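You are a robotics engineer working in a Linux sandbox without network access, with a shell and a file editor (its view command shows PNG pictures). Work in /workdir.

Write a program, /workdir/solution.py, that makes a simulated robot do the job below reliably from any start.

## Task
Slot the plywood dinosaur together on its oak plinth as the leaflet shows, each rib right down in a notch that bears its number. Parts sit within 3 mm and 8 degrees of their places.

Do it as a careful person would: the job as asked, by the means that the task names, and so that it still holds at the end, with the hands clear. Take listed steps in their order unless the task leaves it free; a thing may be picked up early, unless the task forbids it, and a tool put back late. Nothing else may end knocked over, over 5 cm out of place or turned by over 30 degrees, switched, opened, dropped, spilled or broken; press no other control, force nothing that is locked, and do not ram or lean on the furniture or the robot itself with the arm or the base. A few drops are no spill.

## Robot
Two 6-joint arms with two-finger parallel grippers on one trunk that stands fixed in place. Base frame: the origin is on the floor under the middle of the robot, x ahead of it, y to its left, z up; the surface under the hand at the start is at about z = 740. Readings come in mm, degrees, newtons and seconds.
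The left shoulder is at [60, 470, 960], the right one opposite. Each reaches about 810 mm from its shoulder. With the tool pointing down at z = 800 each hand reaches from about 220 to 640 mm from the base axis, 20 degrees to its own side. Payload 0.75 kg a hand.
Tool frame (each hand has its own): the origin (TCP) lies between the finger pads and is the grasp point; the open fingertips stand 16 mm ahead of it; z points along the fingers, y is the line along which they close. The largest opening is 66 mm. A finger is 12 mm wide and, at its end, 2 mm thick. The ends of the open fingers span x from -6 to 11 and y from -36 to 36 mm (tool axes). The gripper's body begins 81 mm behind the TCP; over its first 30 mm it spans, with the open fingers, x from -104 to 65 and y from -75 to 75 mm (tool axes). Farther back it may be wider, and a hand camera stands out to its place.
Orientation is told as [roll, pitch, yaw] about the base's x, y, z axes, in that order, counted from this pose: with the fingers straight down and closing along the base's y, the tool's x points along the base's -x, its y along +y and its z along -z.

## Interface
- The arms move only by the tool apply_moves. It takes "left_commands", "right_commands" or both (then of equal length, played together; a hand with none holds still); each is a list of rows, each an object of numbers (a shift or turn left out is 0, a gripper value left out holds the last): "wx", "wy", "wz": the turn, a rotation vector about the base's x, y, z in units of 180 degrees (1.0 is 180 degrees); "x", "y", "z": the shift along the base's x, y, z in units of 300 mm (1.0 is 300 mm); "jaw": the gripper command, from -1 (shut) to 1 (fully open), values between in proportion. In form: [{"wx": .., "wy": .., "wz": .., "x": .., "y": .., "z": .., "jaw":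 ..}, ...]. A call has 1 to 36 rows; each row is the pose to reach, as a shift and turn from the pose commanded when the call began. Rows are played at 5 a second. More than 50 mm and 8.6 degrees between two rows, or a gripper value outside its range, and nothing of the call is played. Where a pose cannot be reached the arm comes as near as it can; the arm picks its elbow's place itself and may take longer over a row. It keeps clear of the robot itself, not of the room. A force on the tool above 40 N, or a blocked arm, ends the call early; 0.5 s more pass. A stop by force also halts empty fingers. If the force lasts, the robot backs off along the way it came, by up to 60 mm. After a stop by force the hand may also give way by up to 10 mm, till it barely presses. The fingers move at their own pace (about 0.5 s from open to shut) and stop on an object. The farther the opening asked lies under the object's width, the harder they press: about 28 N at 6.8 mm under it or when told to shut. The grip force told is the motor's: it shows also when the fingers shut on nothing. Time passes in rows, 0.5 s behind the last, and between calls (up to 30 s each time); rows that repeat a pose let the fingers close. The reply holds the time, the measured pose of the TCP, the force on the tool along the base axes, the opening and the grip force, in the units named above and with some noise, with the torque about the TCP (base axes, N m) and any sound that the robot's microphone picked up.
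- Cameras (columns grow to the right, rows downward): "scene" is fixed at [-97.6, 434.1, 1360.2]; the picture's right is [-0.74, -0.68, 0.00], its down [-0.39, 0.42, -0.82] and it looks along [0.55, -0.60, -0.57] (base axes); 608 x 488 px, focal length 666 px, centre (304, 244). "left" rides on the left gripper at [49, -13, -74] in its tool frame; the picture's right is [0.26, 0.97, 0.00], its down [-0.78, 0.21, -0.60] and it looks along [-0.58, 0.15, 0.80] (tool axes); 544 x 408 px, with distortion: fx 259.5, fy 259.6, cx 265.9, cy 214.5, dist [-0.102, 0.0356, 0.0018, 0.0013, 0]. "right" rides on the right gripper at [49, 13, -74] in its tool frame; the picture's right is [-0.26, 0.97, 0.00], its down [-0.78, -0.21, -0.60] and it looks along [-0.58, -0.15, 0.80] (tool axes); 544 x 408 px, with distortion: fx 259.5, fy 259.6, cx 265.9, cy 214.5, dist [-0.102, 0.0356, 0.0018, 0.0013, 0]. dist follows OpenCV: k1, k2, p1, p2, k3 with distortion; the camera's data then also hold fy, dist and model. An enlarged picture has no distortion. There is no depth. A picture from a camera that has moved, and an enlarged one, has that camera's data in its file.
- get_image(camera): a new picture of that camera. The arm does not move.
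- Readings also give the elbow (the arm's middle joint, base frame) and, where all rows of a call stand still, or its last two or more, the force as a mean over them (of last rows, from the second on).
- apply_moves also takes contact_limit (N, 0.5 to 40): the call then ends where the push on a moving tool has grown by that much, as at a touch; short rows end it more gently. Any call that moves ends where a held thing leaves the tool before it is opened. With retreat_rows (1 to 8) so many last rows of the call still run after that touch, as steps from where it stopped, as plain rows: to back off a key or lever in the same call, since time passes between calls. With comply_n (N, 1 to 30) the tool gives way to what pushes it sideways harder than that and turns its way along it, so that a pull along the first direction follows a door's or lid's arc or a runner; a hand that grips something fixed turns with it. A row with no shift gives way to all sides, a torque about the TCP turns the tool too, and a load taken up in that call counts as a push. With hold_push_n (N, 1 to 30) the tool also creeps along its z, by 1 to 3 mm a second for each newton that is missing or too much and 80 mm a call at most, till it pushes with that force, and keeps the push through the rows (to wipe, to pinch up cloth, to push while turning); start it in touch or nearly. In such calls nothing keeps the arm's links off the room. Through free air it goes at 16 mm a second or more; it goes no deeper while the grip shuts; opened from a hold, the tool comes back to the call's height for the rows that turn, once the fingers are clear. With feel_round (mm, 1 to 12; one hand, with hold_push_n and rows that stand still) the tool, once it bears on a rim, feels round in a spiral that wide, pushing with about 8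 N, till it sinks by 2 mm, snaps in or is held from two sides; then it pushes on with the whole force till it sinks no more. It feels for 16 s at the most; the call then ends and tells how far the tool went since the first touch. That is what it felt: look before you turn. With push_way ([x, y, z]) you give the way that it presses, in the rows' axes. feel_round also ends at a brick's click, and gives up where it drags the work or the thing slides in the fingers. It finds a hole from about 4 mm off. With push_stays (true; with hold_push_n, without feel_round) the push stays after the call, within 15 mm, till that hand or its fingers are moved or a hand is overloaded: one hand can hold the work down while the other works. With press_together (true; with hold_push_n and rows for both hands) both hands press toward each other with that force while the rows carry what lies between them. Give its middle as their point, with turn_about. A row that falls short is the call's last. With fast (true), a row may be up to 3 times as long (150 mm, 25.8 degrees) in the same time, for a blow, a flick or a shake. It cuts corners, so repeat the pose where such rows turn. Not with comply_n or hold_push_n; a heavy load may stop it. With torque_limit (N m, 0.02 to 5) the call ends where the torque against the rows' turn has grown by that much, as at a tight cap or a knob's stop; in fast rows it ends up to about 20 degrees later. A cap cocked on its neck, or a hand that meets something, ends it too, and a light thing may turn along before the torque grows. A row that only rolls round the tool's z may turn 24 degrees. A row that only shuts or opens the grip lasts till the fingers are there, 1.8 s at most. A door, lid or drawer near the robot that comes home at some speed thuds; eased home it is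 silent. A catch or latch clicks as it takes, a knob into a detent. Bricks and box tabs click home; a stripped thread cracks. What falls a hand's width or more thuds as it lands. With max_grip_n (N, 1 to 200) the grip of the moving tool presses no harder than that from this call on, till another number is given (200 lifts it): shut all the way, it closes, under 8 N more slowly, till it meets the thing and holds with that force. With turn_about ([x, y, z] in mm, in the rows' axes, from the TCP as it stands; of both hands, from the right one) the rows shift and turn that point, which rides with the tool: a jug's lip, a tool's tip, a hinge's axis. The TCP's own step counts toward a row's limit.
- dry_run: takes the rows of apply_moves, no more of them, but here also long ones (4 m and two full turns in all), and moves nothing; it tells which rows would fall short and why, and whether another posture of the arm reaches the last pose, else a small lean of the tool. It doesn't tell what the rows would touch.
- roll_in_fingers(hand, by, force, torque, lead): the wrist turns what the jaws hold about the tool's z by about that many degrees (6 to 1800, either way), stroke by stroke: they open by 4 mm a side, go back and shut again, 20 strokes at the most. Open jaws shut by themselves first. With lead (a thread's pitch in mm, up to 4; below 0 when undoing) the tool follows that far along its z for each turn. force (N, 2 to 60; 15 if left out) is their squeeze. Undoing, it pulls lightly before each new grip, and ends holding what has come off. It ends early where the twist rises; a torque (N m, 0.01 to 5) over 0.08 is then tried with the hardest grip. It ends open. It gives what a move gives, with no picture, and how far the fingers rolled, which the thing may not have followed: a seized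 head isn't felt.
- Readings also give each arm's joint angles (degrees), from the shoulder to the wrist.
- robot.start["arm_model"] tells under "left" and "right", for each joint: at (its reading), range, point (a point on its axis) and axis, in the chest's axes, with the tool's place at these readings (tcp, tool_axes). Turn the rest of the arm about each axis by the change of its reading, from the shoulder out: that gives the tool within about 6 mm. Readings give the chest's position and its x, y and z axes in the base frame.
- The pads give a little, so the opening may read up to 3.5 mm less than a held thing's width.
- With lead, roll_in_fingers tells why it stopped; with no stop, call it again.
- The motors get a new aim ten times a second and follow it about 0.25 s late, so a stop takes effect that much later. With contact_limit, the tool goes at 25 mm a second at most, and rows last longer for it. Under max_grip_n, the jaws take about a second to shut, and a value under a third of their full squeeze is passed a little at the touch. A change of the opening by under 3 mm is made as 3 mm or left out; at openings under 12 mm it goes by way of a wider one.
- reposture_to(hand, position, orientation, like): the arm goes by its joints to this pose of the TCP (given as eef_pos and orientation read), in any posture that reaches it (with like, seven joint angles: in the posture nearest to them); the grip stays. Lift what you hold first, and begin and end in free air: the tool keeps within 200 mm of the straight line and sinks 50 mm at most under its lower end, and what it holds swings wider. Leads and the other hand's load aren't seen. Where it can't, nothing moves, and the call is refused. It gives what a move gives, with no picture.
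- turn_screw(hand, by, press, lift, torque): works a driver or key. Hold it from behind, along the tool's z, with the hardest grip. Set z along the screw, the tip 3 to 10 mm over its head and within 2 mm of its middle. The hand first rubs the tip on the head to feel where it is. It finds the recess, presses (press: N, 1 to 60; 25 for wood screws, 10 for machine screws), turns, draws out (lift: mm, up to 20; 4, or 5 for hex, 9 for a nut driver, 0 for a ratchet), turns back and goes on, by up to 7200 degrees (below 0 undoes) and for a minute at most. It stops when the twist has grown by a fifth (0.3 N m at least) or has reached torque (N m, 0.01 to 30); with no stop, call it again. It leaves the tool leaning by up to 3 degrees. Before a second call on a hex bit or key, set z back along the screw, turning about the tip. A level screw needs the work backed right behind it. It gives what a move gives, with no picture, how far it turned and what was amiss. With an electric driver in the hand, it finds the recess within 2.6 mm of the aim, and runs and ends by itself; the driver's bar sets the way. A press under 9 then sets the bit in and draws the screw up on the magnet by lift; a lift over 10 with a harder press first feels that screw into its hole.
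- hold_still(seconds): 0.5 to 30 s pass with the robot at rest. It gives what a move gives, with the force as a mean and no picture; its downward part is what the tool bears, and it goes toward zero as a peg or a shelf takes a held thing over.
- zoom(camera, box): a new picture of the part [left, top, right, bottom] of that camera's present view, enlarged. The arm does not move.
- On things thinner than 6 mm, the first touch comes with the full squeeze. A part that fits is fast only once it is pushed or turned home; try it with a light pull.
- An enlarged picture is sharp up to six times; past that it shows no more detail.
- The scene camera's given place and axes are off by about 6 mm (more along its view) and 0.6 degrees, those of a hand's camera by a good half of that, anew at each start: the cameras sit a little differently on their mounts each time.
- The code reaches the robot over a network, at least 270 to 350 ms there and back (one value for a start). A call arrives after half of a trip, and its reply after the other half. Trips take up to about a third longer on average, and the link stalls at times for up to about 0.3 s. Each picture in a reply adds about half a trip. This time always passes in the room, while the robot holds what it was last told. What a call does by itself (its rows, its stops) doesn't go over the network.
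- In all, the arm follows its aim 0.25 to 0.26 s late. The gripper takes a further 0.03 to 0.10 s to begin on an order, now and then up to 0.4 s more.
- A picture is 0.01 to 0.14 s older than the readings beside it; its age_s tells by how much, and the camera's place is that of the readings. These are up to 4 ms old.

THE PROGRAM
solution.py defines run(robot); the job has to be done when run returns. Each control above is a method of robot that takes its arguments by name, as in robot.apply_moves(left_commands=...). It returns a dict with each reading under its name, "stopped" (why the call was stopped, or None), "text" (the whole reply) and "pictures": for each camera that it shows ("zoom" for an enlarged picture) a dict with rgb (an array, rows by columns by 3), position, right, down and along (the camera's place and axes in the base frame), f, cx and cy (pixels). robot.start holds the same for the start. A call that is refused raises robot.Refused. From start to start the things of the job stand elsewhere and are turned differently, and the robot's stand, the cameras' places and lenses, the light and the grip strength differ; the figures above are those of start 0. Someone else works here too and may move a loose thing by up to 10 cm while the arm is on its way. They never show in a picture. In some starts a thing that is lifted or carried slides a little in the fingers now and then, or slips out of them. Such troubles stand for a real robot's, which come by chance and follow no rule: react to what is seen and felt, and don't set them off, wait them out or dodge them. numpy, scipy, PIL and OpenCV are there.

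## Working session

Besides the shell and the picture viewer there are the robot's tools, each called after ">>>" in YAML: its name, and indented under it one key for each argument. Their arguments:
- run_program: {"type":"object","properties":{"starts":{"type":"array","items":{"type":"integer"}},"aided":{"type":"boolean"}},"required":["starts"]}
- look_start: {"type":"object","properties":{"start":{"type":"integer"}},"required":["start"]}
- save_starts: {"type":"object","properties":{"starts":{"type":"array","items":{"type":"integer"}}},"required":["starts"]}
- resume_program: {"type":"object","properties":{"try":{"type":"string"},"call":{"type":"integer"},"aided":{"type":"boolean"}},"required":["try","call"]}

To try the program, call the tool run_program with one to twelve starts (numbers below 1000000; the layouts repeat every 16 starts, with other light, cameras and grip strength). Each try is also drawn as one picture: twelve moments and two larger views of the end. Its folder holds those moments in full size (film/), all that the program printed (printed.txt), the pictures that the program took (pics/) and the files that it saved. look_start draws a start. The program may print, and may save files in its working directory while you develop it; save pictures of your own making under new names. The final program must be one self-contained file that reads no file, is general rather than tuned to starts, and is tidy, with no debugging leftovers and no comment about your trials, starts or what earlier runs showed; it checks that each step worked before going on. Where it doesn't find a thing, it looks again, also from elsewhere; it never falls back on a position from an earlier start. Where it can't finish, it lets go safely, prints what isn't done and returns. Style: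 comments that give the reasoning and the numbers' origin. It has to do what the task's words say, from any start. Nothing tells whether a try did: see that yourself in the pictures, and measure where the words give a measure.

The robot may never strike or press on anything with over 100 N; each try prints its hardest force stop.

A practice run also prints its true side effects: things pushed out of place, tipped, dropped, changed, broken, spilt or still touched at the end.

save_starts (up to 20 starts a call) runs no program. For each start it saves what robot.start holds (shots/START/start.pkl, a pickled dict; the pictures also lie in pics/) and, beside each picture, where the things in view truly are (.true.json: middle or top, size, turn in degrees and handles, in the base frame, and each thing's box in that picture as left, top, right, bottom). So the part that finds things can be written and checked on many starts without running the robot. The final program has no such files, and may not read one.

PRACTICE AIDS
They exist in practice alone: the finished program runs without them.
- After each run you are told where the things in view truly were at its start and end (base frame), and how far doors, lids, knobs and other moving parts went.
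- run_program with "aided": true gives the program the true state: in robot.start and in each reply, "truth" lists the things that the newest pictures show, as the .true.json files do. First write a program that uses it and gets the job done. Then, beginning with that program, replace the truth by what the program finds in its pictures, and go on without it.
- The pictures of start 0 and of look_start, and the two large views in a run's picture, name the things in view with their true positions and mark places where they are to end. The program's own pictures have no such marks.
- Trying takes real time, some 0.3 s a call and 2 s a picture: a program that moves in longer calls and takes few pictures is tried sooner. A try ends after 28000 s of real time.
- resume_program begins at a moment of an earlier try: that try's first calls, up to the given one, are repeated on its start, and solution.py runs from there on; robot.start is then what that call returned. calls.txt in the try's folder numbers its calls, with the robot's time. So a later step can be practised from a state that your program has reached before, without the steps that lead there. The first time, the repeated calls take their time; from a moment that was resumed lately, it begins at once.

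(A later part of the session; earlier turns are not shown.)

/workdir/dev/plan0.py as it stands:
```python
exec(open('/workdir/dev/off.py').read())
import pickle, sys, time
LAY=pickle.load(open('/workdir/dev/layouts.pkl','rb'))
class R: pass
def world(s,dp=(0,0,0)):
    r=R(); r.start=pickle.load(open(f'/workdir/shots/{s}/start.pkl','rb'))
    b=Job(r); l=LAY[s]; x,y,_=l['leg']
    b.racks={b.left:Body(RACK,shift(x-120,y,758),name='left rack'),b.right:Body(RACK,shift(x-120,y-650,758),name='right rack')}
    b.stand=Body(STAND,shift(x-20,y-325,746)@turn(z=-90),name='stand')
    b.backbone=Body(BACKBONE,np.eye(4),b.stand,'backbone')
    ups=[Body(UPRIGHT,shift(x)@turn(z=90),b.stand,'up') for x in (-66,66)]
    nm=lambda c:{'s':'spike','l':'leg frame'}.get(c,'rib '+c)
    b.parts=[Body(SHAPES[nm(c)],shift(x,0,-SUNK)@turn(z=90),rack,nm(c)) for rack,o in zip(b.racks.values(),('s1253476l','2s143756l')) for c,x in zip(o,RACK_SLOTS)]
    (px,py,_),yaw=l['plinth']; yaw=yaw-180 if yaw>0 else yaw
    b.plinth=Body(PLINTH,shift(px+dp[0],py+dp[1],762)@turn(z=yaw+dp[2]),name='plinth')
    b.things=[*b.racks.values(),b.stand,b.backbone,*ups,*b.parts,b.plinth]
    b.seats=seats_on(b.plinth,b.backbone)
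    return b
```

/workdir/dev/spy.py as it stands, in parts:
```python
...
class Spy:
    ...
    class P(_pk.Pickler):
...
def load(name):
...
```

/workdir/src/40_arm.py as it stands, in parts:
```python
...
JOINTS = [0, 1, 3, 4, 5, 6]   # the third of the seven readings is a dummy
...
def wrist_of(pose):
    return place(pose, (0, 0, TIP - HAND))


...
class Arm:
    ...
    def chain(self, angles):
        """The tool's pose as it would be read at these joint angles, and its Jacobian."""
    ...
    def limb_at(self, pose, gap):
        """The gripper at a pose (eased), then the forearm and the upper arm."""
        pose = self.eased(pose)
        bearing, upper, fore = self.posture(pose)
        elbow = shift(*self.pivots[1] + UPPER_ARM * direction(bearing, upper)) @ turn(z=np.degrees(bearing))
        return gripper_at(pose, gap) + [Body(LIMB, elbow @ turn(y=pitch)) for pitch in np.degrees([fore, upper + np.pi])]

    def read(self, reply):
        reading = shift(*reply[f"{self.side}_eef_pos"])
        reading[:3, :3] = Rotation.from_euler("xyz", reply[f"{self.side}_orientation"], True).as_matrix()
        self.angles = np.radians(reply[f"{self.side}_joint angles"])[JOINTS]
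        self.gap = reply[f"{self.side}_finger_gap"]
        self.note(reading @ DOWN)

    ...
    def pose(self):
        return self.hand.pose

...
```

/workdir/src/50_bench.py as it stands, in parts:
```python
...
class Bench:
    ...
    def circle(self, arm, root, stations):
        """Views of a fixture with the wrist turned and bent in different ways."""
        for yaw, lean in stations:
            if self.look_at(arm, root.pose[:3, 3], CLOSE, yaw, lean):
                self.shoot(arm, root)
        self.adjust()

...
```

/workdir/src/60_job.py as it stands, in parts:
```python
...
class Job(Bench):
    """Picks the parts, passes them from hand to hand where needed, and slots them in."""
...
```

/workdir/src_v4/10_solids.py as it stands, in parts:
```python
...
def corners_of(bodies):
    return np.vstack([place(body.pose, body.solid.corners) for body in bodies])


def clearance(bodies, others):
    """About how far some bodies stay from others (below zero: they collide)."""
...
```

```bash
cd /workdir; for s in 2 4 6 9; do echo "== $s"; grep -n -E 'DROP|Setback|saved fail|!!' runs/048_start$s/log.txt | grep -v 'trouble at' | cut -c1-200 | head -50; done; ls runs | tail -30; cat dev/off.py; cat dev/plan4.py
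```

```text
== 2
47:DROP leg frame right [ 381. -397.  874.] at 105
48:Setback: test drop.
50:Setback: the right arm cannot reach [ 194. -284. 1029.].
52:Setback: the right arm cannot reach [ 193. -285. 1029.].
54:Setback: the right arm cannot reach [ 193. -286. 1029.].
56:Setback: the right arm cannot reach [ 194. -285. 1028.].
58:Setback: the right arm cannot reach [ 193. -285. 1029.].
60:Setback: the right arm cannot reach [ 194. -285. 1027.].
62:Setback: the right arm cannot reach [ 193. -286. 1029.].
71:saved fail at 137
== 4
40:DROP leg frame right [ 491. -482.  937.] at 100
41:   !!  ['heard: thud']
42:Setback: test drop.
45:   !! 117 right hand out of reach, approached as far as the arm can row 3 (row 3: the arm can't take that pose from this posture; short by 1.0 mm and 6.0 degrees)
46:Setback: the right arm was stopped: row 3 (row 3: the arm can't take that pose from this posture; short by 1.0 mm and 6.0 degrees).
80:DROP backbone right [ 418. -185.  931.] at 188
81:Setback: test drop.
132:DROP rib 1 right [429. -43. 883.] at 269
133:Setback: test drop.
135:   !! 280 right hand out of reach, approached as far as the arm can row 2 (row 2: joint 1 at its end (1 is at the shoulder); short by 3.0 mm and 8.0 degrees)
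136:Setback: the right arm was stopped: row 2 (row 2: joint 1 at its end (1 is at the shoulder); short by 3.0 mm and 8.0 degrees).
138:   !! 282 right hand out of reach, approached as far as the arm can row 3 (row 3: joint 1 at its end (1 is at the shoulder); short by 4.0 mm and 8.0 degrees)
139:Setback: the right arm was stopped: row 3 (row 3: joint 1 at its end (1 is at the shoulder); short by 4.0 mm and 8.0 degrees).
141:Setback: the right arm cannot reach [ 111. -356. 1043.].
143:Setback: the right arm cannot reach [ 111. -356. 1043.].
145:Setback: the right arm cannot reach [ 111. -356. 1044.].
147:Setback: the right arm cannot reach [ 111. -356. 1044.].
149:Setback: the right arm cannot reach [ 110. -356. 1044.].
158:saved fail at 287
162:Setback: the right arm cannot reach [ 110. -356. 1044.].
164:Setback: the right arm cannot reach [ 110. -356. 1044.].
166:Setback: the right arm cannot reach [ 110. -356. 1044.].
168:Setback: the right arm cannot reach [ 110. -356. 1044.].
170:Setback: the right arm cannot reach [ 110. -356. 1044.].
172:Setback: the right arm cannot reach [ 110. -356. 1044.].
174:Setback: the right arm cannot reach [ 110. -356. 1044.].
176:Setback: the right arm cannot reach [ 110. -356. 1044.].
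185:saved fail at 294
193:Setback: the right arm cannot reach [ 110. -356. 1044.].
195:Setback: the right arm cannot reach [ 110. -356. 1044.].
197:Setback: the right arm cannot reach [ 110. -356. 1044.].
199:Setback: the right arm cannot reach [ 110. -356. 1044.].
201:Setback: the right arm cannot reach [ 110. -356. 1044.].
203:Setback: the right arm cannot reach [ 110. -356. 1044.].
205:Setback: the right arm cannot reach [ 110. -356. 1044.].
207:Setback: the right arm cannot reach [ 110. -356. 1044.].
216:saved fail at 307
220:Setback: the right arm cannot reach [ 110. -356. 1044.].
222:Setback: the right arm cannot reach [ 110. -356. 1044.].
224:Setback: the right arm cannot reach [ 110. -356. 1044.].
226:Setback: the right arm cannot reach [ 110. -356. 1044.].
228:Setback: the right arm cannot reach [ 110. -356. 1044.].
230:Setback: the right arm cannot reach [ 110. -356. 1044.].
232:Setback: the right arm cannot reach [ 110. -356. 1044.].
234:Setback: the right arm cannot reach [ 110. -356. 1044.].
243:saved fail at 319
247:Setback: the right arm cannot reach [ 110. -356. 1044.].
249:Setback: the right arm cannot reach [ 110. -356. 1044.].
251:Setback: the right arm cannot reach [ 110. -356. 1044.].
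253:Setback: the right arm cannot reach [ 110. -356. 1044.].
== 6
23:DROP leg frame left [536. 154. 964.] at 57
24:   !!  ['heard: thud']
25:Setback: test drop.
27:   !! 66 left hand out of reach, approached as far as the arm can row 19 (row 19: the arm can't take that pose from this posture; short by 6.0 mm and 1.0 degrees)
28:Setback: the left arm was stopped: row 19 (row 19: the arm can't take that pose from this posture; short by 6.0 mm and 1.0 degrees).
30:   !! 71 left hand out of reach, approached as far as the arm can row 19 (row 19: the arm can't take that pose from this posture; short by 6.0 mm and 1.0 degrees)
31:Setback: the left arm was stopped: row 19 (row 19: the arm can't take that pose from this posture; short by 6.0 mm and 1.0 degrees).
33:   !! 76 left hand out of reach, approached as far as the arm can row 19 (row 19: the arm can't take that pose from this posture; short by 6.0 mm and 1.0 degrees)
34:Setback: the left arm was stopped: row 19 (row 19: the arm can't take that pose from this posture; short by 6.0 mm and 1.0 degrees).
36:   !! 81 left hand out of reach, approached as far as the arm can row 19 (row 19: the arm can't take that pose from this posture; short by 6.0 mm and 1.0 degrees)
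37:Setback: the left arm was stopped: row 19 (row 19: the arm can't take that pose from this posture; short by 6.0 mm and 1.0 degrees).
39:   !! 86 left hand out of reach, approached as far as the arm can row 19 (row 19: the arm can't take that pose from this posture; short by 6.0 mm and 1.0 degrees)
40:Setback: the left arm was stopped: row 19 (row 19: the arm can't take that pose from this posture; short by 6.0 mm and 1.0 degrees).
42:   !! 91 left hand out of reach, approached as far as the arm can row 19 (row 19: the arm can't take that pose from this posture; short by 6.0 mm and 1.0 degrees)
43:Setback: the left arm was stopped: row 19 (row 19: the arm can't take that pose from this posture; short by 6.0 mm and 1.0 degrees).
45:   !! 96 left hand out of reach, approached as far as the arm can row 19 (row 19: the arm can't take that pose from this posture; short by 6.0 mm and 1.0 degrees)
46:Setback: the left arm was stopped: row 19 (row 19: the arm can't take that pose from this posture; short by 6.0 mm and 1.0 degrees).
55:saved fail at 96
== 9
19:DROP leg frame left [517. -25. 957.] at 65
20:   !!  ['heard: thud']
21:Setback: test drop.
58:DROP leg frame right [ 551. -504.  946.] at 161
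59:   !!  ['heard: thud']
60:Setback: test drop.
85:   !! 220 the left wrist leant on something, up to 4 N 
86:   !! 221 the left wrist leant on something, up to 16 N 
88:   !! 223 the left forearm leant on something, up to 9 N 
116:Setback: the backbone has slid too far in the fingers.
118:DROP backbone right [ 466. -351.  975.] at 279
119:   !!  ['heard: thud, thud']
120:Setback: test drop.
126:Setback: the right arm cannot reach [ 134. -247. 1001.].
128:Setback: the right arm cannot reach [ 110. -232. 1026.].
130:Setback: the right arm cannot reach [ 111. -232. 1027.].
132:Setback: the right arm cannot reach [ 111. -231. 1026.].
134:Setback: the right arm cannot reach [ 111. -231. 1026.].
136:Setback: the right arm cannot reach [ 112. -232. 1026.].
145:saved fail at 313
038_start125
038_start126
038_start127
039_start120
040_start120
041_start120
042_start120
043_start128
043_start129
043_start130
043_start131
043_start132
043_start133
043_start134
043_start135
043_start136
043_start137
043_start138
043_start141
044_start131
044_start135
045_start113
045_start131
045_start135
045_start141
047_start127
048_start2
048_start4
048_start6
048_start9
# offline loader
import glob
exec(''.join(open(f).read() for f in sorted(glob.glob('/workdir/src/*.py'))))
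exec(open('/workdir/dev/spy.py').read())
def rect(view,pose,x0,x1,z0,z1,k=8,y=0):
    X,Z=np.meshgrid(np.arange(x0,x1,1/k)+.5/k,np.arange(z1,z0,-1/k)-.5/k)
    P=place(inverse(view.camera.pose)@pose,np.dstack([X,np.full_like(X,y),Z]))
    return np.uint8(np.clip(cv2.remap(view.rgb,np.float32(view.pixels(P)),None,cv2.INTER_CUBIC),0,255))
def grid(im,x0,x1,z0,z1,k,step=10):
    im=im.copy(); o=im.copy()
    for x in range(int(np.ceil(x0/step))*step,int(x1),step):
        cv2.line(o,(int((x-x0)*k),0),(int((x-x0)*k),im.shape[0]),(0,255,255),1); cv2.putText(im,str(x),(int((x-x0)*k)+1,12),0,.4,(255,255,0),1)
    for z in range(int(np.ceil(z0/step))*step,int(z1),step):
        cv2.line(o,(0,int((z1-z)*k)),(im.shape[1],int((z1-z)*k)),(0,255,255),1); cv2.putText(im,str(z),(1,int((z1-z)*k)-2),0,.4,(255,255,0),1)
    return cv2.addWeighted(im,.75,o,.25,0)
def poly(im,pts,x0,z1,k,c=(255,0,0)):
    p=np.int32(np.c_[(np.array(pts)[:,0]-x0)*k-.5,(z1-np.array(pts)[:,1])*k-.5]*16); cv2.polylines(im,[p],True,c,1,cv2.LINE_AA,4); return im
def plot(x,y,w=270,h=260,lines=True,title=''):
    x=np.array(x,float);y=np.array(y,float); im=np.full((h,w,3),255,np.uint8)
    P=np.int32(np.c_[(x-x.min())/(np.ptp(x)+1e-9)*(w-20)+10,h-20-(y-y.min())/(np.ptp(y)+1e-9)*(h-45)])
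    if lines: cv2.polylines(im,[P],False,(200,120,0),1,cv2.LINE_AA)
    for p in P: cv2.circle(im,tuple(map(int,p)),2,(0,0,200),-1)
    cv2.putText(im,'%s y %.2f..%.2f'%(title,y.min(),y.max()),(2,12),0,.42,(0,0,0)); cv2.putText(im,'x %.2f..%.2f'%(x.min(),x.max()),(2,h-4),0,.42,(0,0,0)); cv2.rectangle(im,(0,0),(w-1,h-1),(0,0,0))
    return im
exec(open('/workdir/dev/plan0.py').read())
WARN=[]
def put(arm,pose):
    a=arm.angles_for(pose)
    if a is None: raise Trouble('unreach %s %s'%(arm.side,show_pose(pose)))
    arm.angles=a; arm.rebuild()
def sim(b):
    # kinematic stand-in for the robot
    for arm in b.arms:
        def move(*goals,pace=40,gap=None,touching=False,arm=arm):
            path=arm.plan(goals,pace); j=np.degrees(np.abs(np.diff([arm.angles]+path,axis=0)).max()); w=np.degrees(min(a[4] for a in path)); WARN.extend(['!%s%.0f/%.0f'%(arm.side[0],j,w)] if j>25 or w<10 else []); arm.angles=path[-1]; arm.gap=arm.gap if gap is None else gap; arm.rebuild()
        arm.move=move
    out=[]; b.tried=collections.Counter(); sb=b.stand_by
    def stand_by(a,room=40,height=0): WARN.append("^"+a.side[0]); sb(a,room)
    b.stand_by=stand_by
    for k,seat in enumerate(b.seats):
        try:
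            part=b.part_for(seat); arm,grip=b.choose(part,seat); G=grip_table(part.name)[0]
            idx=lambda g:[i for i,x in enumerate(G) if x is g][0]
            s=('' if part.parent is not b.racks[b.left] else '*')+arm.side[0]+str(idx(grip))+('~%.0f'%apart(arm.eased(part.pose@grip),part.pose@grip)[1]).replace('~0','')
            b.travel(arm,part.pose@grip@shift(z=-STANDOFF),AJAR); arm.move(part.pose@grip,gap=6); b.hold(arm,part); arm.move(shift(z=17)@arm.pose)
            for _ in range(4):
                if b.can_seat(arm,seat): break
                pose,grip=b.choose_meeting(arm,seat); b.travel(arm,pose); t=arm.partner
                b.travel(t,part.pose@grip@shift(z=-95),20,room=10); t.move(part.pose@grip,gap=6); arm.held=None; b.hold(t,part); arm.move(arm.pose@shift(z=-100),gap=20)
                arm=t; s+='>'+arm.side[0]+str(idx(grip))
            flip=b.way_round(arm,part,inverse(part.local),seat); b.travel(arm,b.overview(arm,seat,flip))
            shown,st=b.showing(arm); d=apart(shown,arm.pose)
            if d[0]>1: b.travel(arm,shown); s+='(%.0f)'%d[0] if d[0]>30 else ''
            b.travel(arm.partner,st,66,room=10)
            b.travel(arm,shift(z=seat.clear+25)@seat.pose@flip@inverse(part.local)); arm.move(seat.pose@flip@inverse(part.local))
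            arm.held,seat.part=None,part; part.parent,part.local=seat.parent,seat.local@flip
            arm.move(arm.pose@shift(z=-45),gap=13)
        except Trouble as e:
            s='FAIL%d(%s)'%(k,e)
            for a in b.arms: a.held=None; put(a,shift(330, 300 * a.way, 1000) @ pointing(-60 * a.way, 30))
            seat.part=part; part.parent,part.local=seat.parent,seat.local
        out.append(s+''.join(WARN)); WARN.clear()
    return ' '.join(out)
if __name__=='__main__':
  for s in map(int,sys.argv[1:]):
    t=time.time(); b=world(s); print(s,sim(b),'%.0fs'%(time.time()-t),flush=True)
```

```bash
cd /workdir; cat dev/plan0.py; cat dev/rl.py; python3 - <<'E'
import pickle,numpy as np
s=pickle.load(open('shots/0/start.pkl','rb'))
for k in ('left','right'):
    print(s['arm_model'][k])
E
python3 dev/rl.py runs/048_start4 112 118 right; python3 dev/rl.py runs/048_start4 276 284 right;  python3 dev/rl.py runs/048_start6 58 68 left
```

```text
exec(open('/workdir/dev/off.py').read())
import pickle, sys, time
LAY=pickle.load(open('/workdir/dev/layouts.pkl','rb'))
class R: pass
def world(s,dp=(0,0,0)):
    r=R(); r.start=pickle.load(open(f'/workdir/shots/{s}/start.pkl','rb'))
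    b=Job(r); l=LAY[s]; x,y,_=l['leg']
    b.racks={b.left:Body(RACK,shift(x-120,y,758),name='left rack'),b.right:Body(RACK,shift(x-120,y-650,758),name='right rack')}
    b.stand=Body(STAND,shift(x-20,y-325,746)@turn(z=-90),name='stand')
    b.backbone=Body(BACKBONE,np.eye(4),b.stand,'backbone')
    ups=[Body(UPRIGHT,shift(x)@turn(z=90),b.stand,'up') for x in (-66,66)]
    nm=lambda c:{'s':'spike','l':'leg frame'}.get(c,'rib '+c)
    b.parts=[Body(SHAPES[nm(c)],shift(x,0,-SUNK)@turn(z=90),rack,nm(c)) for rack,o in zip(b.racks.values(),('s1253476l','2s143756l')) for c,x in zip(o,RACK_SLOTS)]
    (px,py,_),yaw=l['plinth']; yaw=yaw-180 if yaw>0 else yaw
    b.plinth=Body(PLINTH,shift(px+dp[0],py+dp[1],762)@turn(z=yaw+dp[2]),name='plinth')
    b.things=[*b.racks.values(),b.stand,b.backbone,*ups,*b.parts,b.plinth]
    b.seats=seats_on(b.plinth,b.backbone)
    return b
import pickle,sys,numpy as np
L=pickle.load(open(sys.argv[1]+'/replies.pkl','rb')); a,b=int(sys.argv[2]),int(sys.argv[3]); sides=sys.argv[4:] or ('left','right')
I=lambda v:' '.join('%d'%round(x) for x in v)
for n,k,r in L:
    if a<=n<=b and k!='zoom':
        print(n,*[ '%s [%s] [%s] F[%s] g%s j[%s]'%(s[0].upper(),I(r[s+'_eef_pos']),I(r[s+'_orientation']),I(r[s+'_force']),r[s+'_finger_gap'],I(np.delete(r[s+'_joint angles'],2))) for s in sides],(r.get('stopped') or '')[:60],sep='  ')
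{'at': [50.47, 9.13, 0.0, 77.6, 0.04, 93.98, 50.37], 'range': [[-175.0, 175.0], [-104.0, 70.0], [0.0, 0.0], [2.0, 178.0], [-175.0, 175.0], [-105.0, 126.0], [-175.0, 175.0]], 'point': [[60.0, 470.0, -48.0], [60.0, 470.0, 0.0], [60.0, 470.0, 0.0], [127.7, 387.9, 286.7], [254.8, 233.9, 298.2], [318.3, 156.9, 303.9], [317.5, 157.9, 199.1]], 'axis': [[0.0, 0.0, -1.0], [0.7713, 0.6365, 0.0], [0.0, 0.0, 0.0], [0.7713, 0.6365, 0.0], [-0.6354, 0.7701, -0.057], [0.7713, 0.6364, -0.0006], [0.0083, -0.0091, 0.9999]], 'slides': [False, False, False, False, False, False, False], 'tcp': [316.8, 158.7, 104.1], 'tool_axes': [[-1.0, 0.001, 0.0076], [0.0011, 1.0, 0.0091], [-0.0076, 0.0091, -0.9999]]}
{'at': [61.34, 22.42, 0.0, 61.03, 0.06, 97.28, 61.21], 'range': [[-175.0, 175.0], [-104.0, 70.0], [0.0, 0.0], [2.0, 178.0], [-175.0, 175.0], [-105.0, 126.0], [-175.0, 175.0]], 'point': [[60.0, -470.0, -48.1], [60.0, -470.0, 0.0], [60.0, -470.0, 0.0], [141.3, -321.3, 254.6], [236.6, -147.0, 277.4], [284.3, -59.8, 288.8], [283.5, -60.9, 184.1]], 'axis': [[0.0, 0.0, 1.0], [-0.8774, 0.4797, 0.0], [0.0, 0.0, 0.0], [-0.8774, 0.4797, 0.0], [0.4766, 0.8717, 0.1141], [-0.8775, 0.4796, 0.001], [-0.007, -0.0107, -0.9999]], 'slides': [False, False, False, False, False, False, False], 'tcp': [282.9, -61.9, 89.1], 'tool_axes': [[-1.0, -0.0014, 0.0062], [-0.0015, 0.9999, -0.0107], [-0.0062, -0.0107, -0.9999]]}
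58  L [548 205 1004] [6 -73 -94] F[3 0 -2] g19.8 j[9 32 81 78 73 -112]  
59  L [549 205 1004] [6 -72 -94] F[-1 0 -3] g0.0 j[9 32 81 78 73 -112]  
60  L [549 205 1005] [6 -73 -94] F[3 -1 -3] g13.1 j[9 32 81 78 73 -112]  
61  L [552 245 1018] [6 -73 -94] F[0 0 -3] g13.1 j[4 31 80 76 78 -111]  
62  L [340 299 1015] [0 -33 -60] F[1 1 3] g65.9 j[18 -21 126 28 52 -54]  
63  L [340 299 1014] [-1 -33 -59] F[0 1 2] g65.9 j[18 -21 126 28 52 -54]  
64  L [577 367 1019] [0 -28 -105] F[-12 0 -4] g65.9 j[1 43 36 29 106 -97]  
66  L [168 374 1041] [4 -40 -42] F[1 -3 3] g65.9 j[83 -72 146 -29 78 41]  
67  L [334 303 997] [-2 -32 -59] F[-4 0 -1] g65.9 j[18 -20 129 28 51 -55]  
68  L [334 302 998] [-2 -32 -59] F[-3 0 -1] g65.9 j[18 -20 128 28 51 -55]  Traceback (most recent call last):
  File "/workdir/dev/rl.py", line 2, in <module>
    L=pickle.load(open(sys.argv[1]+'/replies.pkl','rb')); a,b=int(sys.argv[2]),int(sys.argv[3]); sides=sys.argv[4:] or ('left','right')
                  ~~~~^^^^^^^^^^^^^^^^^^^^^^^^^^^^^^^^^
FileNotFoundError: [Errno 2] No such file or directory: 'runs/048_start4/replies.pkl'
Traceback (most recent call last):
  File "/workdir/dev/rl.py", line 2, in <module>
    L=pickle.load(open(sys.argv[1]+'/replies.pkl','rb')); a,b=int(sys.argv[2]),int(sys.argv[3]); sides=sys.argv[4:] or ('left','right')
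                  ~~~~^^^^^^^^^^^^^^^^^^^^^^^^^^^^^^^^^
FileNotFoundError: [Errno 2] No such file or directory: 'runs/048_start4/replies.pkl'
```

```bash
cd /workdir; python3 dev/rl.py runs/048_start9 205 226; sed -n 58,100p runs/048_start9/log.txt | cut -c1-220; ls runs/048_start9 runs/048_start9/film
```

```text
205  L [331 300 1002] [-5 -31 -56] F[0 0 1] g65.6 j[18 -20 127 29 54 -54]  R [399 -208 783] [-12 12 114] F[-4 -3 2] g24.1 j[45 29 108 -25 39 -51]  
206  L [331 300 1002] [-5 -31 -56] F[0 0 1] g65.6 j[18 -20 127 29 54 -54]  R [403 -207 770] [-12 12 114] F[-3 -3 2] g24.1 j[45 31 107 -26 38 -50]  
207  L [331 300 1002] [-5 -31 -56] F[-1 0 0] g65.6 j[18 -20 127 29 54 -54]  R [404 -208 766] [-12 12 114] F[-3 -3 2] g24.1 j[44 32 107 -26 37 -50]  
208  L [331 300 1002] [-5 -31 -56] F[0 1 -1] g65.6 j[18 -20 127 29 54 -54]  R [405 -207 766] [-12 12 114] F[-3 -4 2] g17.7 j[44 32 107 -27 36 -50]  
209  L [331 300 1002] [-5 -31 -56] F[0 1 0] g65.6 j[18 -20 127 29 54 -54]  R [405 -207 766] [-12 12 114] F[-2 -2 2] g16.7 j[44 32 107 -27 37 -50]  
210  L [331 300 1002] [-5 -31 -56] F[0 0 0] g65.6 j[18 -20 127 29 54 -54]  R [405 -207 769] [-12 12 113] F[1 0 -4] g16.7 j[44 32 107 -26 37 -50]  
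211  L [331 300 1002] [-5 -31 -56] F[0 0 1] g65.6 j[18 -20 127 29 54 -54]  R [405 -207 774] [-12 12 114] F[-1 0 -4] g16.7 j[44 31 107 -26 38 -51]  
212  L [331 300 1002] [-5 -31 -56] F[0 0 -1] g65.6 j[18 -20 127 29 54 -54]  R [405 -207 779] [-12 12 113] F[0 0 -4] g16.7 j[44 30 107 -25 38 -51]  
213  L [331 300 1002] [-5 -31 -56] F[0 -1 0] g65.6 j[18 -20 127 29 54 -54]  R [405 -207 783] [-12 12 113] F[-1 -2 -4] g16.7 j[44 30 107 -25 39 -52]  
214  L [331 300 1002] [-5 -31 -56] F[0 1 1] g65.6 j[18 -20 127 29 54 -54]  R [385 -215 777] [-12 12 113] F[4 4 -2] g16.7 j[45 28 112 -26 36 -48]  
215  L [331 300 1002] [-5 -31 -56] F[0 0 0] g65.6 j[18 -20 127 29 54 -54]  R [387 -216 886] [-12 12 112] F[0 1 -2] g16.7 j[45 15 107 -20 54 -56]  
216  L [208 -152 946] [1 -56 -30] F[1 10 -1] g65.6 j[90 44 60 -58 58 85]  R [387 -216 888] [-12 12 112] F[-2 -1 -3] g16.7 j[45 15 107 -20 54 -57]  
219  L [207 -154 947] [1 -56 -30] F[0 6 0] g65.6 j[90 45 59 -58 58 85]  R [482 -45 978] [-7 -42 69] F[-6 -4 -1] g16.7 j[41 25 81 21 35 -38]  
220  L [332 -14 908] [106 40 -90] F[-1 6 4] g19.7 j[80 51 91 -114 87 13]  R [483 -44 980] [-7 -42 69] F[-2 -4 0] g16.7 j[41 25 80 21 35 -38]  
221  L [376 -28 911] [108 40 -88] F[-2 5 4] g19.7 j[75 55 83 -117 84 10]  R [483 -44 980] [-7 -42 69] F[-2 -2 0] g16.7 j[41 25 80 21 35 -38]  
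223  L [413 -28 909] [107 41 -88] F[-2 6 3] g19.7 j[71 56 79 -120 80 9]  R [483 -43 980] [-7 -42 69] F[-3 -2 0] g16.7 j[41 25 80 21 35 -38]  
224  L [410 -31 916] [108 40 -87] F[-3 6 3] g19.7 j[71 56 78 -119 81 9]  R [483 -43 979] [-7 -42 69] F[-2 -2 0] g16.7 j[41 25 80 21 35 -38]  
225  L [410 -31 917] [107 40 -88] F[-2 6 3] g19.7 j[72 55 79 -119 80 8]  R [483 -43 979] [-7 -42 69] F[-1 -1 0] g16.7 j[41 25 80 21 35 -38]  
226  L [422 -35 921] [107 40 -88] F[-2 7 2] g19.7 j[70 56 76 -120 79 7]  R [483 -43 979] [-7 -42 69] F[-3 0 1] g16.7 j[41 25 80 21 35 -38]  
DROP leg frame right [ 551. -504.  946.] at 161
   !!  ['heard: thud']
Setback: test drop.
   !! trouble at 163
  fit76@173 find_part S | leg frame d=[ 0.8 -1.1 -2.3] [-0.4 -1.3  0.1] sup 0.91/54 0.01/93 0.04/55
  fit77@173 find_part S | leg frame d=[ 2.  -0.6 -0.9] [-0.3 -2.2  0.2] sup 0.50/48 0.04/80 0.08/84
  fit78@173 find_part S | leg frame d=[-0.4 -0.  -2.2] [ 0.3 -0.5 -0.1] sup 0.00/81 0.02/58 0.02/86
  fit79@173 find_part S | leg frame d=[-0.2 -0.2 -0.4] [ 0.3  0.1 -0.3] sup 0.46/137 0.00/57 0.04/52
  fit80@173 find_part S | leg frame d=[-0.2 -0.9 -0.2] [-0.5  0.  -0.3] sup 0.39/122 0.00/55 0.02/43
  fit81@179 find_part S | leg frame d=[-5.   0.3 -1.5] [ 0.   1.5 -0.2] sup 0.89/36 0.02/121 0.01/71
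  fit82@179 find_part S | leg frame d=[-2.6  0.4 -1.6] [-1.2  0.9 -0.3] sup 0.93/170 0.04/118 0.03/76
  fit83@179 find_part S | leg frame d=[-0.3 -0.3 -0.2] [ 0.4  0.1 -0.2] sup 0.38/144 0.00/41 0.04/26
  fit84@179 find_part S | leg frame d=[ 3.7 -1.3 -1.6] [-0.2  0.8  0.3] sup 0.74/50 0.12/77 0.04/83
  fit85@179 find_part S | leg frame d=[ 4.  -1.5  3.5] [-0.5 -1.4  0. ] sup 0.00/9 0.04/67 0.12/89
  fit86@187 find_part S | leg frame d=[ 0.2  9.2 -0.5] [4.2 0.8 1.5] sup 0.90/126 0.01/186 0.00/233 0.01/216
  lies [ 484.5 -439.6  868.8] [ -10.5 -147.    53. ] [ 461.1 -472.3  829.6]
  fit87@193 find_part S | leg frame d=[-0.3  1.4  0. ] [2.1 0.7 0.8] sup 0.95/143 0.97/126 0.85/170
  fit88@199 find_part S | leg frame d=[-0.  -0.3  0.1] [ 0.  -0.2  0.1] sup 0.90/203 0.90/184 0.87/201
  lies [ 377.4 -216.   749.1] [82.7  5.  26. ] [ 395.8 -268.5  756.9]
 choose 9.032711950814168 194 35 of 541
 pick right 17.0 [ 377. -216.  749.] [29. -6.  6.] [ 69.3 -69.3  69.3]
  fit89@201 take S | leg frame d=[ 0.7  0.6 -0.1] [ 0.1 -0.1  0.1] sup 0.97/136
 3.4 1.4 1.6 1.2 take miss 18 [-0.3 -0.2  0.4] take miss 18 [ 0.3  0.1 -0.1]
  [-0.4  0.1  2.4]  [-0.6  0.4  7.5]  [-0.1  0.5 12.3]  [-0.2  0.1 16.7]
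  fit90@218 inspect S | leg frame d=[ 0.1 -0.1  0.5] [-0.  -0.8  0.4] sup 0.90/93
  fit91@218 inspect | leg frame d=[-0.1 -0.4 -0.2] [-0.3  0.3 -0.7] |  d=[0.9 0.8 0. ] [-0.1  0.1  0.1] sup 0.91/256 0.94/212
 hand over 10
   !! 220 the left wrist leant on something, up to 4 N 
   !! 221 the left wrist leant on something, up to 16 N 
  fit92@222 take S | leg frame d=[-0.2  0.3  0.3] [-0.   0.1  0.1] sup 0.91/74
   !! 223 the left forearm leant on something, up to 9 N 
 10.3 1.8 1.1 take miss 14 [-0.6  0.3 -0.1] take miss 14 [-0.6 -0.  -0.2]
 hand over 0
  fit93@236 take S | leg frame d=[ 6.7 -1.1  1.7] [-1.  -3.7 -0.6] sup 0.96/120
 0.8 take miss 28 [ 1.2  0.3 -0.5] take miss 28 [-0.4  0.2  0.2]
  fit94@245 check_model | plinth d=[-0.1  0.2  0.3] [ 0. -0.  0.] sup 0.80/321
  weakest 0.72
  fit95@248 inspect S | leg frame d=[-0.7  0.   0.3] [ 0.  -0.3 -0. ] sup 0.99/167
  fit96@248 inspect | leg frame d=[ 0.5 -0.  -0.1] [-0.   0.  -0.2] |  d=[-0.   0.4  0.3] [-0. -0.  0.] sup 0.99/238 0.87/156
  fit97@250 insert | leg frame d=[ 0.1 -0.  -0.1] [ 0.  0. -0.] sup 0.90/87
  fit98@250 check_model | plinth d=[-0.1  0.   0.1] [ 0.   0.  -0.1] sup 0.95/132
  weakest 0.92
 1.2 1.3 0.3  [ 0.  -0.5 11.1]  [ 0.2 -0.5  7.3]  [ 0.5 -0.4  4. ]  [ 0.4 -0.6 -0.2] debt 0.9 [-0.2 -0.2 -0.2]
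runs/048_start9:
calls.txt
fail2.pkl
film
film.png
fits
log.txt
pics
printed.txt
replies.pkl
s1.pkl
s2.pkl
solution.py

runs/048_start9/film:
00_0s.png
01_26s.png
02_54s.png
03_97s.png
04_160s.png
05_203s.png
06_256s.png
07_324s.png
08_402s.png
09_573s.png
10_710s.png
11_846s.png
```

```bash
cd /workdir; cat > dev/an20.py <<'E'
exec(open('/workdir/dev/off.py').read())
import pickle,glob
class R: pass
r=R(); r.start=pickle.load(open('shots/0/start.pkl','rb')); b=Job(r)
for d in sorted(glob.glob('runs/038_*')):
    try: L=pickle.load(open(d+'/replies.pkl','rb'))
    except Exception: continue
    out=[]
    for a in b.arms:
        J=np.radians([np.array(r[a.side+'_joint angles'])[JOINTS] for n,k,r in L if k!='zoom' and a.side+'_joint angles' in r])
        rad=[np.linalg.norm((wrist_of(a.chain(j)[0])-a.pivots[0])[:2]) for j in J]; wz=[wrist_of(a.chain(j)[0])[2] for j in J]
        out.append('%s rad %.0f wz %.0f min %s max %s'%(a.side[0],min(rad),min(wz),np.degrees(J.min(0)).round().astype(int),np.degrees(J.max(0)).round().astype(int)))
    print(d[-3:],*out)
E
python3 dev/an20.py
```

```text
112 l rad 225 wz 857 min [ -19  -24   31  -64   28 -150] max [ 83  50 128 100 103 153] r rad 223 wz 971 min [ -32  -24   29  -50   26 -144] max [ 66  64 141  74 104 140]
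113 l rad 232 wz 1095 min [  -8  -22   48   -4   53 -120] max [ 60  30 127  47 104  61] r rad 394 wz 1257 min [-2  7 74 -1 92 49] max [51 10 79  1 98 89]
114 l rad 230 wz 900 min [   8  -23   34  -72   19 -109] max [ 88  69 127  81 105  81] r rad 157 wz 951 min [ -46  -37   36  -55   18 -150] max [ 59  58 150 109 108 131]
115 l rad 232 wz 904 min [ -15  -23   32  -66   27 -137] max [ 94  53 127  79 104 151] r rad 175 wz 972 min [ -33  -33   31  -50   26 -144] max [ 74  63 146 104  96 159]
117 l rad 196 wz 866 min [ -25  -23   23  -57   16 -149] max [ 82  52 143 141 103 147] r rad 209 wz 962 min [ -24  -25   33  -58   28 -144] max [ 70  66 145  90 101 152]
118 l rad 229 wz 851 min [ -18  -23   32  -62   19 -160] max [ 83  50 128 107 104  85] r rad 201 wz 970 min [ -37  -26   32  -41   20 -143] max [ 82  63 141  77 101 139]
120 l rad 225 wz 851 min [   2  -24   33  -73   16 -133] max [ 81  70 129  89 106  79] r rad 240 wz 948 min [ -38  -20   32  -64   15 -139] max [ 84  63 140 114 107 123]
121 l rad 231 wz 853 min [ -35  -22   34  -21   38 -133] max [ 70  68 127  96 103  28] r rad 235 wz 973 min [ -35  -22   32  -60   17 -137] max [ 54  64 140  41 105 124]
124 l rad 224 wz 856 min [ -19  -24   33  -70   14 -157] max [ 86  50 136 140 104 150] r rad 226 wz 971 min [ -32  -24   38  -43   16 -136] max [ 70  50 139  66 102 138]
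125 l rad 221 wz 855 min [  -3  -24   27  -36   28 -135] max [ 73  68 129  95 105  56] r rad 211 wz 971 min [ -38  -24   32  -42   26 -133] max [ 51  62 138  65 105 124]
126 l rad 229 wz 857 min [ -17  -23   31  -66   16 -154] max [ 90  58 128 111 109 142] r rad 236 wz 969 min [ -32  -22   33  -57   18 -134] max [ 71  65 140  66 100 139]
127 l rad 221 wz 858 min [  -7  -24   33  -63   19 -140] max [ 94  60 132 104 104  89] r rad 229 wz 977 min [ -35  -23   31  -44   25 -115] max [ 73  65 134  65  95 131]
```

```bash
cd /workdir; cat > dev/an21.py <<'E'
exec(open('/workdir/dev/off.py').read())
import pickle
b=load('runs/048_start9/s1.pkl'); L=pickle.load(open('runs/048_start9/replies.pkl','rb'))
print('table',b.table,[ (r.name,r.pose[:3,3].round()) for r in b.things if r.parent is None])
for n,k,r in L:
    if n in (216,219,220,221,223,224,226):
        a=b.left; a.read(r); lumps=a.limb_at(a.pose,20)
        print(n,a.pose[:3,3].round(),'wrist',wrist_of(a.pose).round(),'zdir',a.pose[:3,2].round(2),'xdir',a.pose[:3,0].round(2),'elbow',r['left_elbow'],[int(clearance([l],b.things)) for l in lumps[-6:]],[int(corners_of([l])[:,2].min()) for l in lumps[-6:]])
for n,k,r in L:
    if n in (220,): print(r.keys())
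E
python3 dev/an21.py; grep -n -E '^ *(21[5-9]|22[0-4])' runs/048_start9/calls.txt | cut -c1-200; cat shots/9/pics/*scene.true.json | python3 -c "
import json,sys
for t in json.load(sys.stdin): print(t)" | cut -c1-200 | head -40
```

```text
table 739.1720824176374 [('left rack', array([516.,  57., 757.])), ('right rack', array([ 522., -594.,  757.])), ("backbone's stand", array([ 619., -267.,  745.])), ('plinth', array([ 468., -329.,  761.]))]
216 [ 193. -167.  953.] wrist [  45.  -78. 1054.] zdir [ 0.74 -0.45 -0.51] xdir [-0.41  0.3  -0.86] elbow [61.0, 217.2, 1132.9] [208, 225, 239, 236, 286, 303] [972, 933, 1022, 981, 1017, 929]
219 [ 192. -168.  953.] wrist [  45.  -79. 1054.] zdir [ 0.74 -0.45 -0.51] xdir [-0.41  0.29 -0.86] elbow [61.0, 217.1, 1132.2] [209, 226, 239, 236, 287, 303] [973, 934, 1022, 982, 1017, 929]
220 [312. -36. 908.] wrist [125.  19. 862.] zdir [ 0.93 -0.28  0.23] xdir [0.06 0.75 0.66] elbow [107.0, 204.1, 1103.1] [86, 114, 126, 116, 206, 294] [813, 879, 777, 800, 840, 927]
221 [356. -51. 912.] wrist [170.  -0. 860.] zdir [ 0.93 -0.25  0.26] xdir [0.02 0.75 0.66] elbow [132.2, 200.0, 1084.8] [62, 110, 110, 97, 161, 276] [815, 881, 778, 797, 836, 925]
223 [393. -51. 910.] wrist [206.  -1. 861.] zdir [ 0.94 -0.25  0.25] xdir [0.02 0.74 0.68] elbow [151.9, 202.9, 1078.1] [46, 96, 96, 83, 123, 264] [815, 881, 776, 798, 835, 925]
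224 [391. -54. 917.] wrist [204.  -6. 865.] zdir [ 0.93 -0.24  0.26] xdir [0.01 0.75 0.66] elbow [150.0, 202.9, 1078.9] [54, 104, 104, 91, 127, 265] [820, 886, 783, 803, 839, 925]
226 [402. -59. 922.] wrist [215.  -9. 871.] zdir [ 0.93 -0.25  0.25] xdir [0.02 0.74 0.67] elbow [155.0, 204.0, 1078.1] [56, 106, 106, 93, 117, 266] [826, 892, 788, 808, 844, 925]
dict_keys(['stopped', 't', 'left_eef_pos', 'left_orientation', 'left_force', 'left_ft_torque', 'left_finger_gap', 'left_gripper_force', 'left_joint angles', 'left_elbow', 'right_eef_pos', 'right_orientation', 'right_force', 'right_ft_torque', 'right_finger_gap', 'right_gripper_force', 'right_joint angles', 'right_elbow', "left joints allow a turn about the tool's z of", 'the left wrist leant on something, up to 4 N', 'chest position', 'chest axes'])
215:215 588.1 s apply_moves
216:216 592.9 s apply_moves
217:217 593.2 s zoom
218:218 593.7 s zoom
219:219 599.5 s apply_moves
220:220 605.4 s apply_moves
221:221 607.4 s apply_moves
222:222 607.8 s zoom
223:223 610.5 s apply_moves
224:224 613.0 s apply_moves
time_s
things
```

View /workdir/runs/048_start9/film.png

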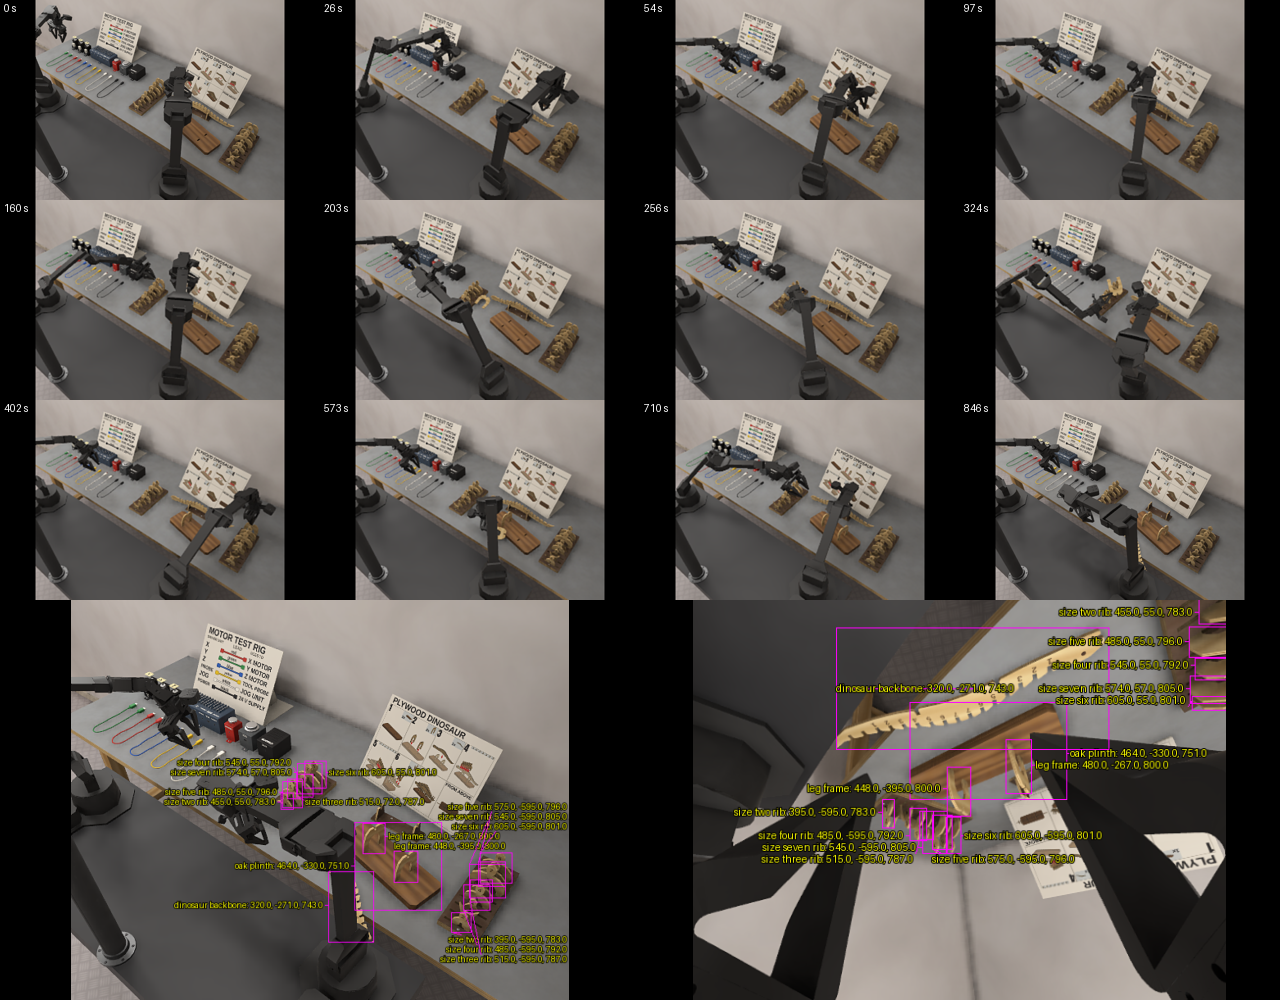

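```bash
cd /workdir; cat > dev/an22.py <<'E'
exec(open('/workdir/dev/off.py').read())
import pickle,glob
class R: pass
r=R(); r.start=pickle.load(open('shots/0/start.pkl','rb')); b=Job(r)
rows=[]
for d in sorted(glob.glob('runs/0[34]*')):
    try: L=pickle.load(open(d+'/replies.pkl','rb'))
    except Exception: continue
    for a in b.arms:
        last=None
        for n,k,r in L:
            if k=='zoom' or a.side+'_joint angles' not in r: continue
            j=np.radians(np.array(r[a.side+'_joint angles'])[JOINTS]); P=a.chain(j)[0]; w=wrist_of(P)
            le=[x for x in r if 'leant' in x and a.side in x]
            if le: print('LEAN',d[5:],n,le,'wrist',w.round(),'tcp',P[:3,3].round(),np.degrees(j).round())
            elif (w[2]<900 or abs(j[3])>1.9) and (last is None or np.linalg.norm(w-last)>25): rows.append((*w.round(),d[5:],n,a.side,np.degrees(j).round())); last=w
for r in sorted(rows,key=lambda r:r[2])[:60]: print(*r)
print(len(rows))
p=pickle.load(open('shots/9/start.pkl','rb'))['pictures']['scene']
for u,v in ((54,428),(0,200)):
    ray=np.array(p['along'])+np.array(p['right'])*(u-p['cx'])/p['f']+np.array(p['down'])*(v-p['cy'])/p['f']; o=np.array(p['position']); print(o,o+ray*(0-o[2])/ray[2])
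E
python3 dev/an22.py
```

```text
LEAN 035_start105 140 ['the right wrist leant on something, up to 4 N'] wrist [ 295.  -52. 1146.] tcp [ 434.  -60. 1002.] [ 61.  26.  75. -44.  64.  73.]
LEAN 048_start9 220 ['the left wrist leant on something, up to 4 N'] wrist [140.  23. 865.] tcp [332. -14. 907.] [  80.   51.   91. -114.   87.   13.]
LEAN 048_start9 221 ['the left wrist leant on something, up to 16 N'] wrist [185.   4. 864.] tcp [376. -27. 912.] [  75.   55.   83. -117.   84.   10.]
LEAN 048_start9 223 ['the left forearm leant on something, up to 9 N'] wrist [220.   4. 865.] tcp [413. -28. 910.] [  71.   56.   79. -120.   80.    9.]
514.0 276.0 851.0 033_start13 204 left [  23.   58.   78.   95.   59. -133.]
526.0 284.0 851.0 033_start9 235 left [  22.   59.   75.   96.   62. -132.]
415.0 382.0 851.0 038_start118 231 left [  14.   45.  113.  100.   66. -160.]
519.0 264.0 851.0 038_start120 362 left [  24.   60.   75.   89.   61. -131.]
416.0 271.0 853.0 033_start4 197 left [  29.   48.  103.  106.   59. -151.]
418.0 271.0 853.0 035_start100 214 left [  29.   48.  103.  106.   59. -150.]
519.0 265.0 853.0 035_start104 214 left [  24.   59.   75.   89.   61. -131.]
513.0 278.0 853.0 035_start109 406 left [  23.   58.   79.   95.   59. -133.]
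418.0 378.0 854.0 033_start6 206 left [  14.   45.  112.   99.   66. -159.]
525.0 284.0 854.0 038_start121 213 left [  22.   59.   76.   96.   61. -132.]
513.0 278.0 855.0 038_start125 204 left [  23.   57.   79.   94.   58. -132.]
447.0 275.0 856.0 035_start100 257 left [  27.   50.   97.  102.   59. -145.]
444.0 376.0 856.0 035_start110 492 left [  14.   46.  106.   93.   64. -152.]
555.0 287.0 857.0 033_start9 274 left [  20.   63.   66.   92.   63. -125.]
514.0 308.0 857.0 035_start104 210 left [  20.   56.   82.   88.   64. -134.]
445.0 380.0 858.0 033_start12 223 left [  13.   46.  106.   94.   66. -151.]
519.0 328.0 858.0 033_start9 232 left [  17.   55.   83.   94.   65. -134.]
548.0 265.0 858.0 035_start104 256 left [  23.   63.   66.   85.   62. -124.]
510.0 320.0 858.0 035_start109 403 left [  18.   54.   85.   91.   62. -134.]
544.0 280.0 858.0 035_start109 449 left [  21.   61.   69.   90.   60. -126.]
442.0 376.0 858.0 038_start112 280 left [  14.   46.  107.   93.   65. -150.]
444.0 384.0 858.0 038_start118 271 left [  13.   46.  107.   96.   66. -153.]
548.0 266.0 858.0 038_start120 403 left [  23.   63.   66.   84.   62. -124.]
445.0 380.0 858.0 038_start124 238 left [  13.   46.  106.   95.   66. -151.]
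541.0 281.0 858.0 038_start125 243 left [  22.   61.   70.   91.   59. -126.]
440.0 375.0 858.0 038_start126 244 left [  14.   46.  107.   93.   64. -153.]
495.0 322.0 858.0 038_start127 285 left [  19.   53.   89.   90.   63. -139.]
507.0 321.0 859.0 033_start13 201 left [  18.   54.   86.   94.   62. -135.]
545.0 280.0 859.0 033_start13 241 left [  21.   61.   69.   90.   60. -126.]
437.0 373.0 859.0 033_start14 268 left [  14.   46.  108.   94.   64. -153.]
445.0 382.0 859.0 033_start6 245 left [  13.   46.  107.   96.   66. -153.]
498.0 322.0 859.0 035_start111 296 left [  19.   53.   89.   90.   63. -138.]
556.0 287.0 859.0 038_start121 256 left [  20.   63.   66.   91.   63. -124.]
539.0 326.0 860.0 033_start13 238 left [  17.   58.   77.   90.   63. -128.]
448.0 275.0 860.0 033_start4 237 left [  27.   50.   96.  101.   59. -144.]
542.0 311.0 860.0 035_start104 251 left [  18.   59.   74.   84.   65. -128.]
519.0 325.0 860.0 038_start121 210 left [  18.   55.   83.   94.   65. -133.]
549.0 331.0 861.0 033_start9 271 left [  16.   59.   74.   91.   66. -128.]
329.0 -658.0 861.0 035_start101 613 right [ -35.   41.  123.   50.   81. -170.]
551.0 327.0 862.0 038_start121 252 left [  16.   59.   73.   89.   66. -126.]
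541.0 324.0 864.0 035_start109 445 left [  17.   58.   76.   87.   63. -128.]
413.0 315.0 865.0 035_start100 210 left [  24.   44.  109.  103.   62. -152.]
520.0 432.0 866.0 038_start117 379 left [   5.   52.   89.   85.   73. -137.]
514.0 308.0 866.0 038_start120 359 left [  20.   54.   83.   87.   65. -133.]
418.0 313.0 867.0 033_start4 193 left [  24.   44.  108.  101.   62. -150.]
414.0 420.0 867.0 033_start6 202 left [   8.   42.  116.   93.   70. -159.]
143.0 34.0 867.0 048_start9 107 left [  79.   50.   94. -117.   88.   11.]
413.0 422.0 868.0 038_start118 227 left [   8.   41.  116.   93.   69. -158.]
542.0 313.0 868.0 038_start120 400 left [  18.   58.   75.   84.   66. -128.]
444.0 320.0 869.0 035_start100 254 left [  21.   46.  103.   98.   62. -146.]
446.0 297.0 869.0 035_start100 262 left [  24.   47.  100.  100.   61. -145.]
490.0 366.0 869.0 035_start111 291 left [  14.   49.   95.   86.   66. -140.]
445.0 424.0 870.0 033_start6 241 left [   7.   44.  109.   90.   70. -153.]
444.0 425.0 870.0 038_start118 268 left [   7.   44.  109.   90.   70. -153.]
505.0 322.0 870.0 038_start125 200 left [  18.   52.   87.   93.   63. -135.]
444.0 318.0 871.0 033_start4 233 left [  22.   46.  103.   97.   62. -145.]
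504.0 481.0 871.0 038_start117 375 left [  -1.   49.   94.   84.   76. -143.]
539.0 326.0 874.0 038_start125 239 left [  17.   56.   78.   89.   64. -129.]
494.0 368.0 874.0 038_start127 282 left [  13.   49.   94.   86.   68. -138.]
330.0 -699.0 876.0 035_start101 609 right [ -40.   40.  118.   44.   87. -167.]
127
[-378.  -749.1 1876.1] [-79.53 586.71   0.  ]
[-378.  -749.1 1876.1] [ 489.39 1859.44    0.  ]
```

View /workdir/runs/048_start9/film/07_324s.png

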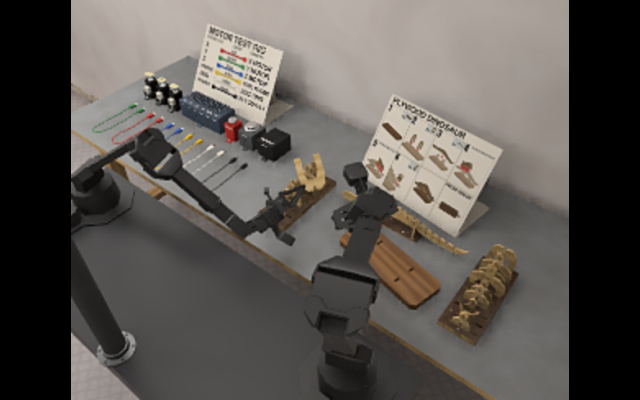

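```bash
cd /workdir; python3 - <<'E'
import pickle,numpy as np,cv2
ims=[]
for s in (0,9,2,5):
    p=pickle.load(open(f'shots/{s}/start.pkl','rb'))['pictures']['scene']; im=np.ascontiguousarray(p['rgb'][...,::-1]); print(s,p['position'],im.shape)
    im=np.uint8(np.clip((im/255.)**.6*255,0,255))
    R=np.array([p['right'],p['down'],p['along']])
    for (x,z,c) in ((200,825,(0,0,255)),(250,825,(0,255,0)),(300,825,(255,0,0))):
        P=np.array([(x,y,z) for y in np.arange(-700,701,25)])-p['position']; q=P@R.T; q=q[q[:,2]>50]; uv=q[:,:2]/q[:,2:]*p['f']+(p['cx'],p['cy'])
        for u in uv: cv2.circle(im,tuple(map(int,u)),1,c,-1)
    for y in (470,-470):
        for r in (50,100):
            P=np.array([(60+r*np.cos(a),y+r*np.sin(a),825) for a in np.linspace(0,6.28,30)])-p['position']; q=P@R.T; q=q[q[:,2]>50]; uv=q[:,:2]/q[:,2:]*p['f']+(p['cx'],p['cy'])
            for u in uv: cv2.circle(im,tuple(map(int,u)),1,(0,255,255),-1)
    ims.append(cv2.resize(im,(608,488)))
cv2.imwrite('/tmp/o.jpg',np.vstack([np.hstack(ims[:2]),np.hstack(ims[2:])]))
E
```

```text
0 [ -97.6  434.1 1360.2] (488, 608, 3)
9 [-378.  -749.1 1876.1] (488, 608, 3)
2 [ 346.   360.7 1531. ] (488, 608, 3)
5 [  44.7  923.4 1533. ] (488, 608, 3)
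```

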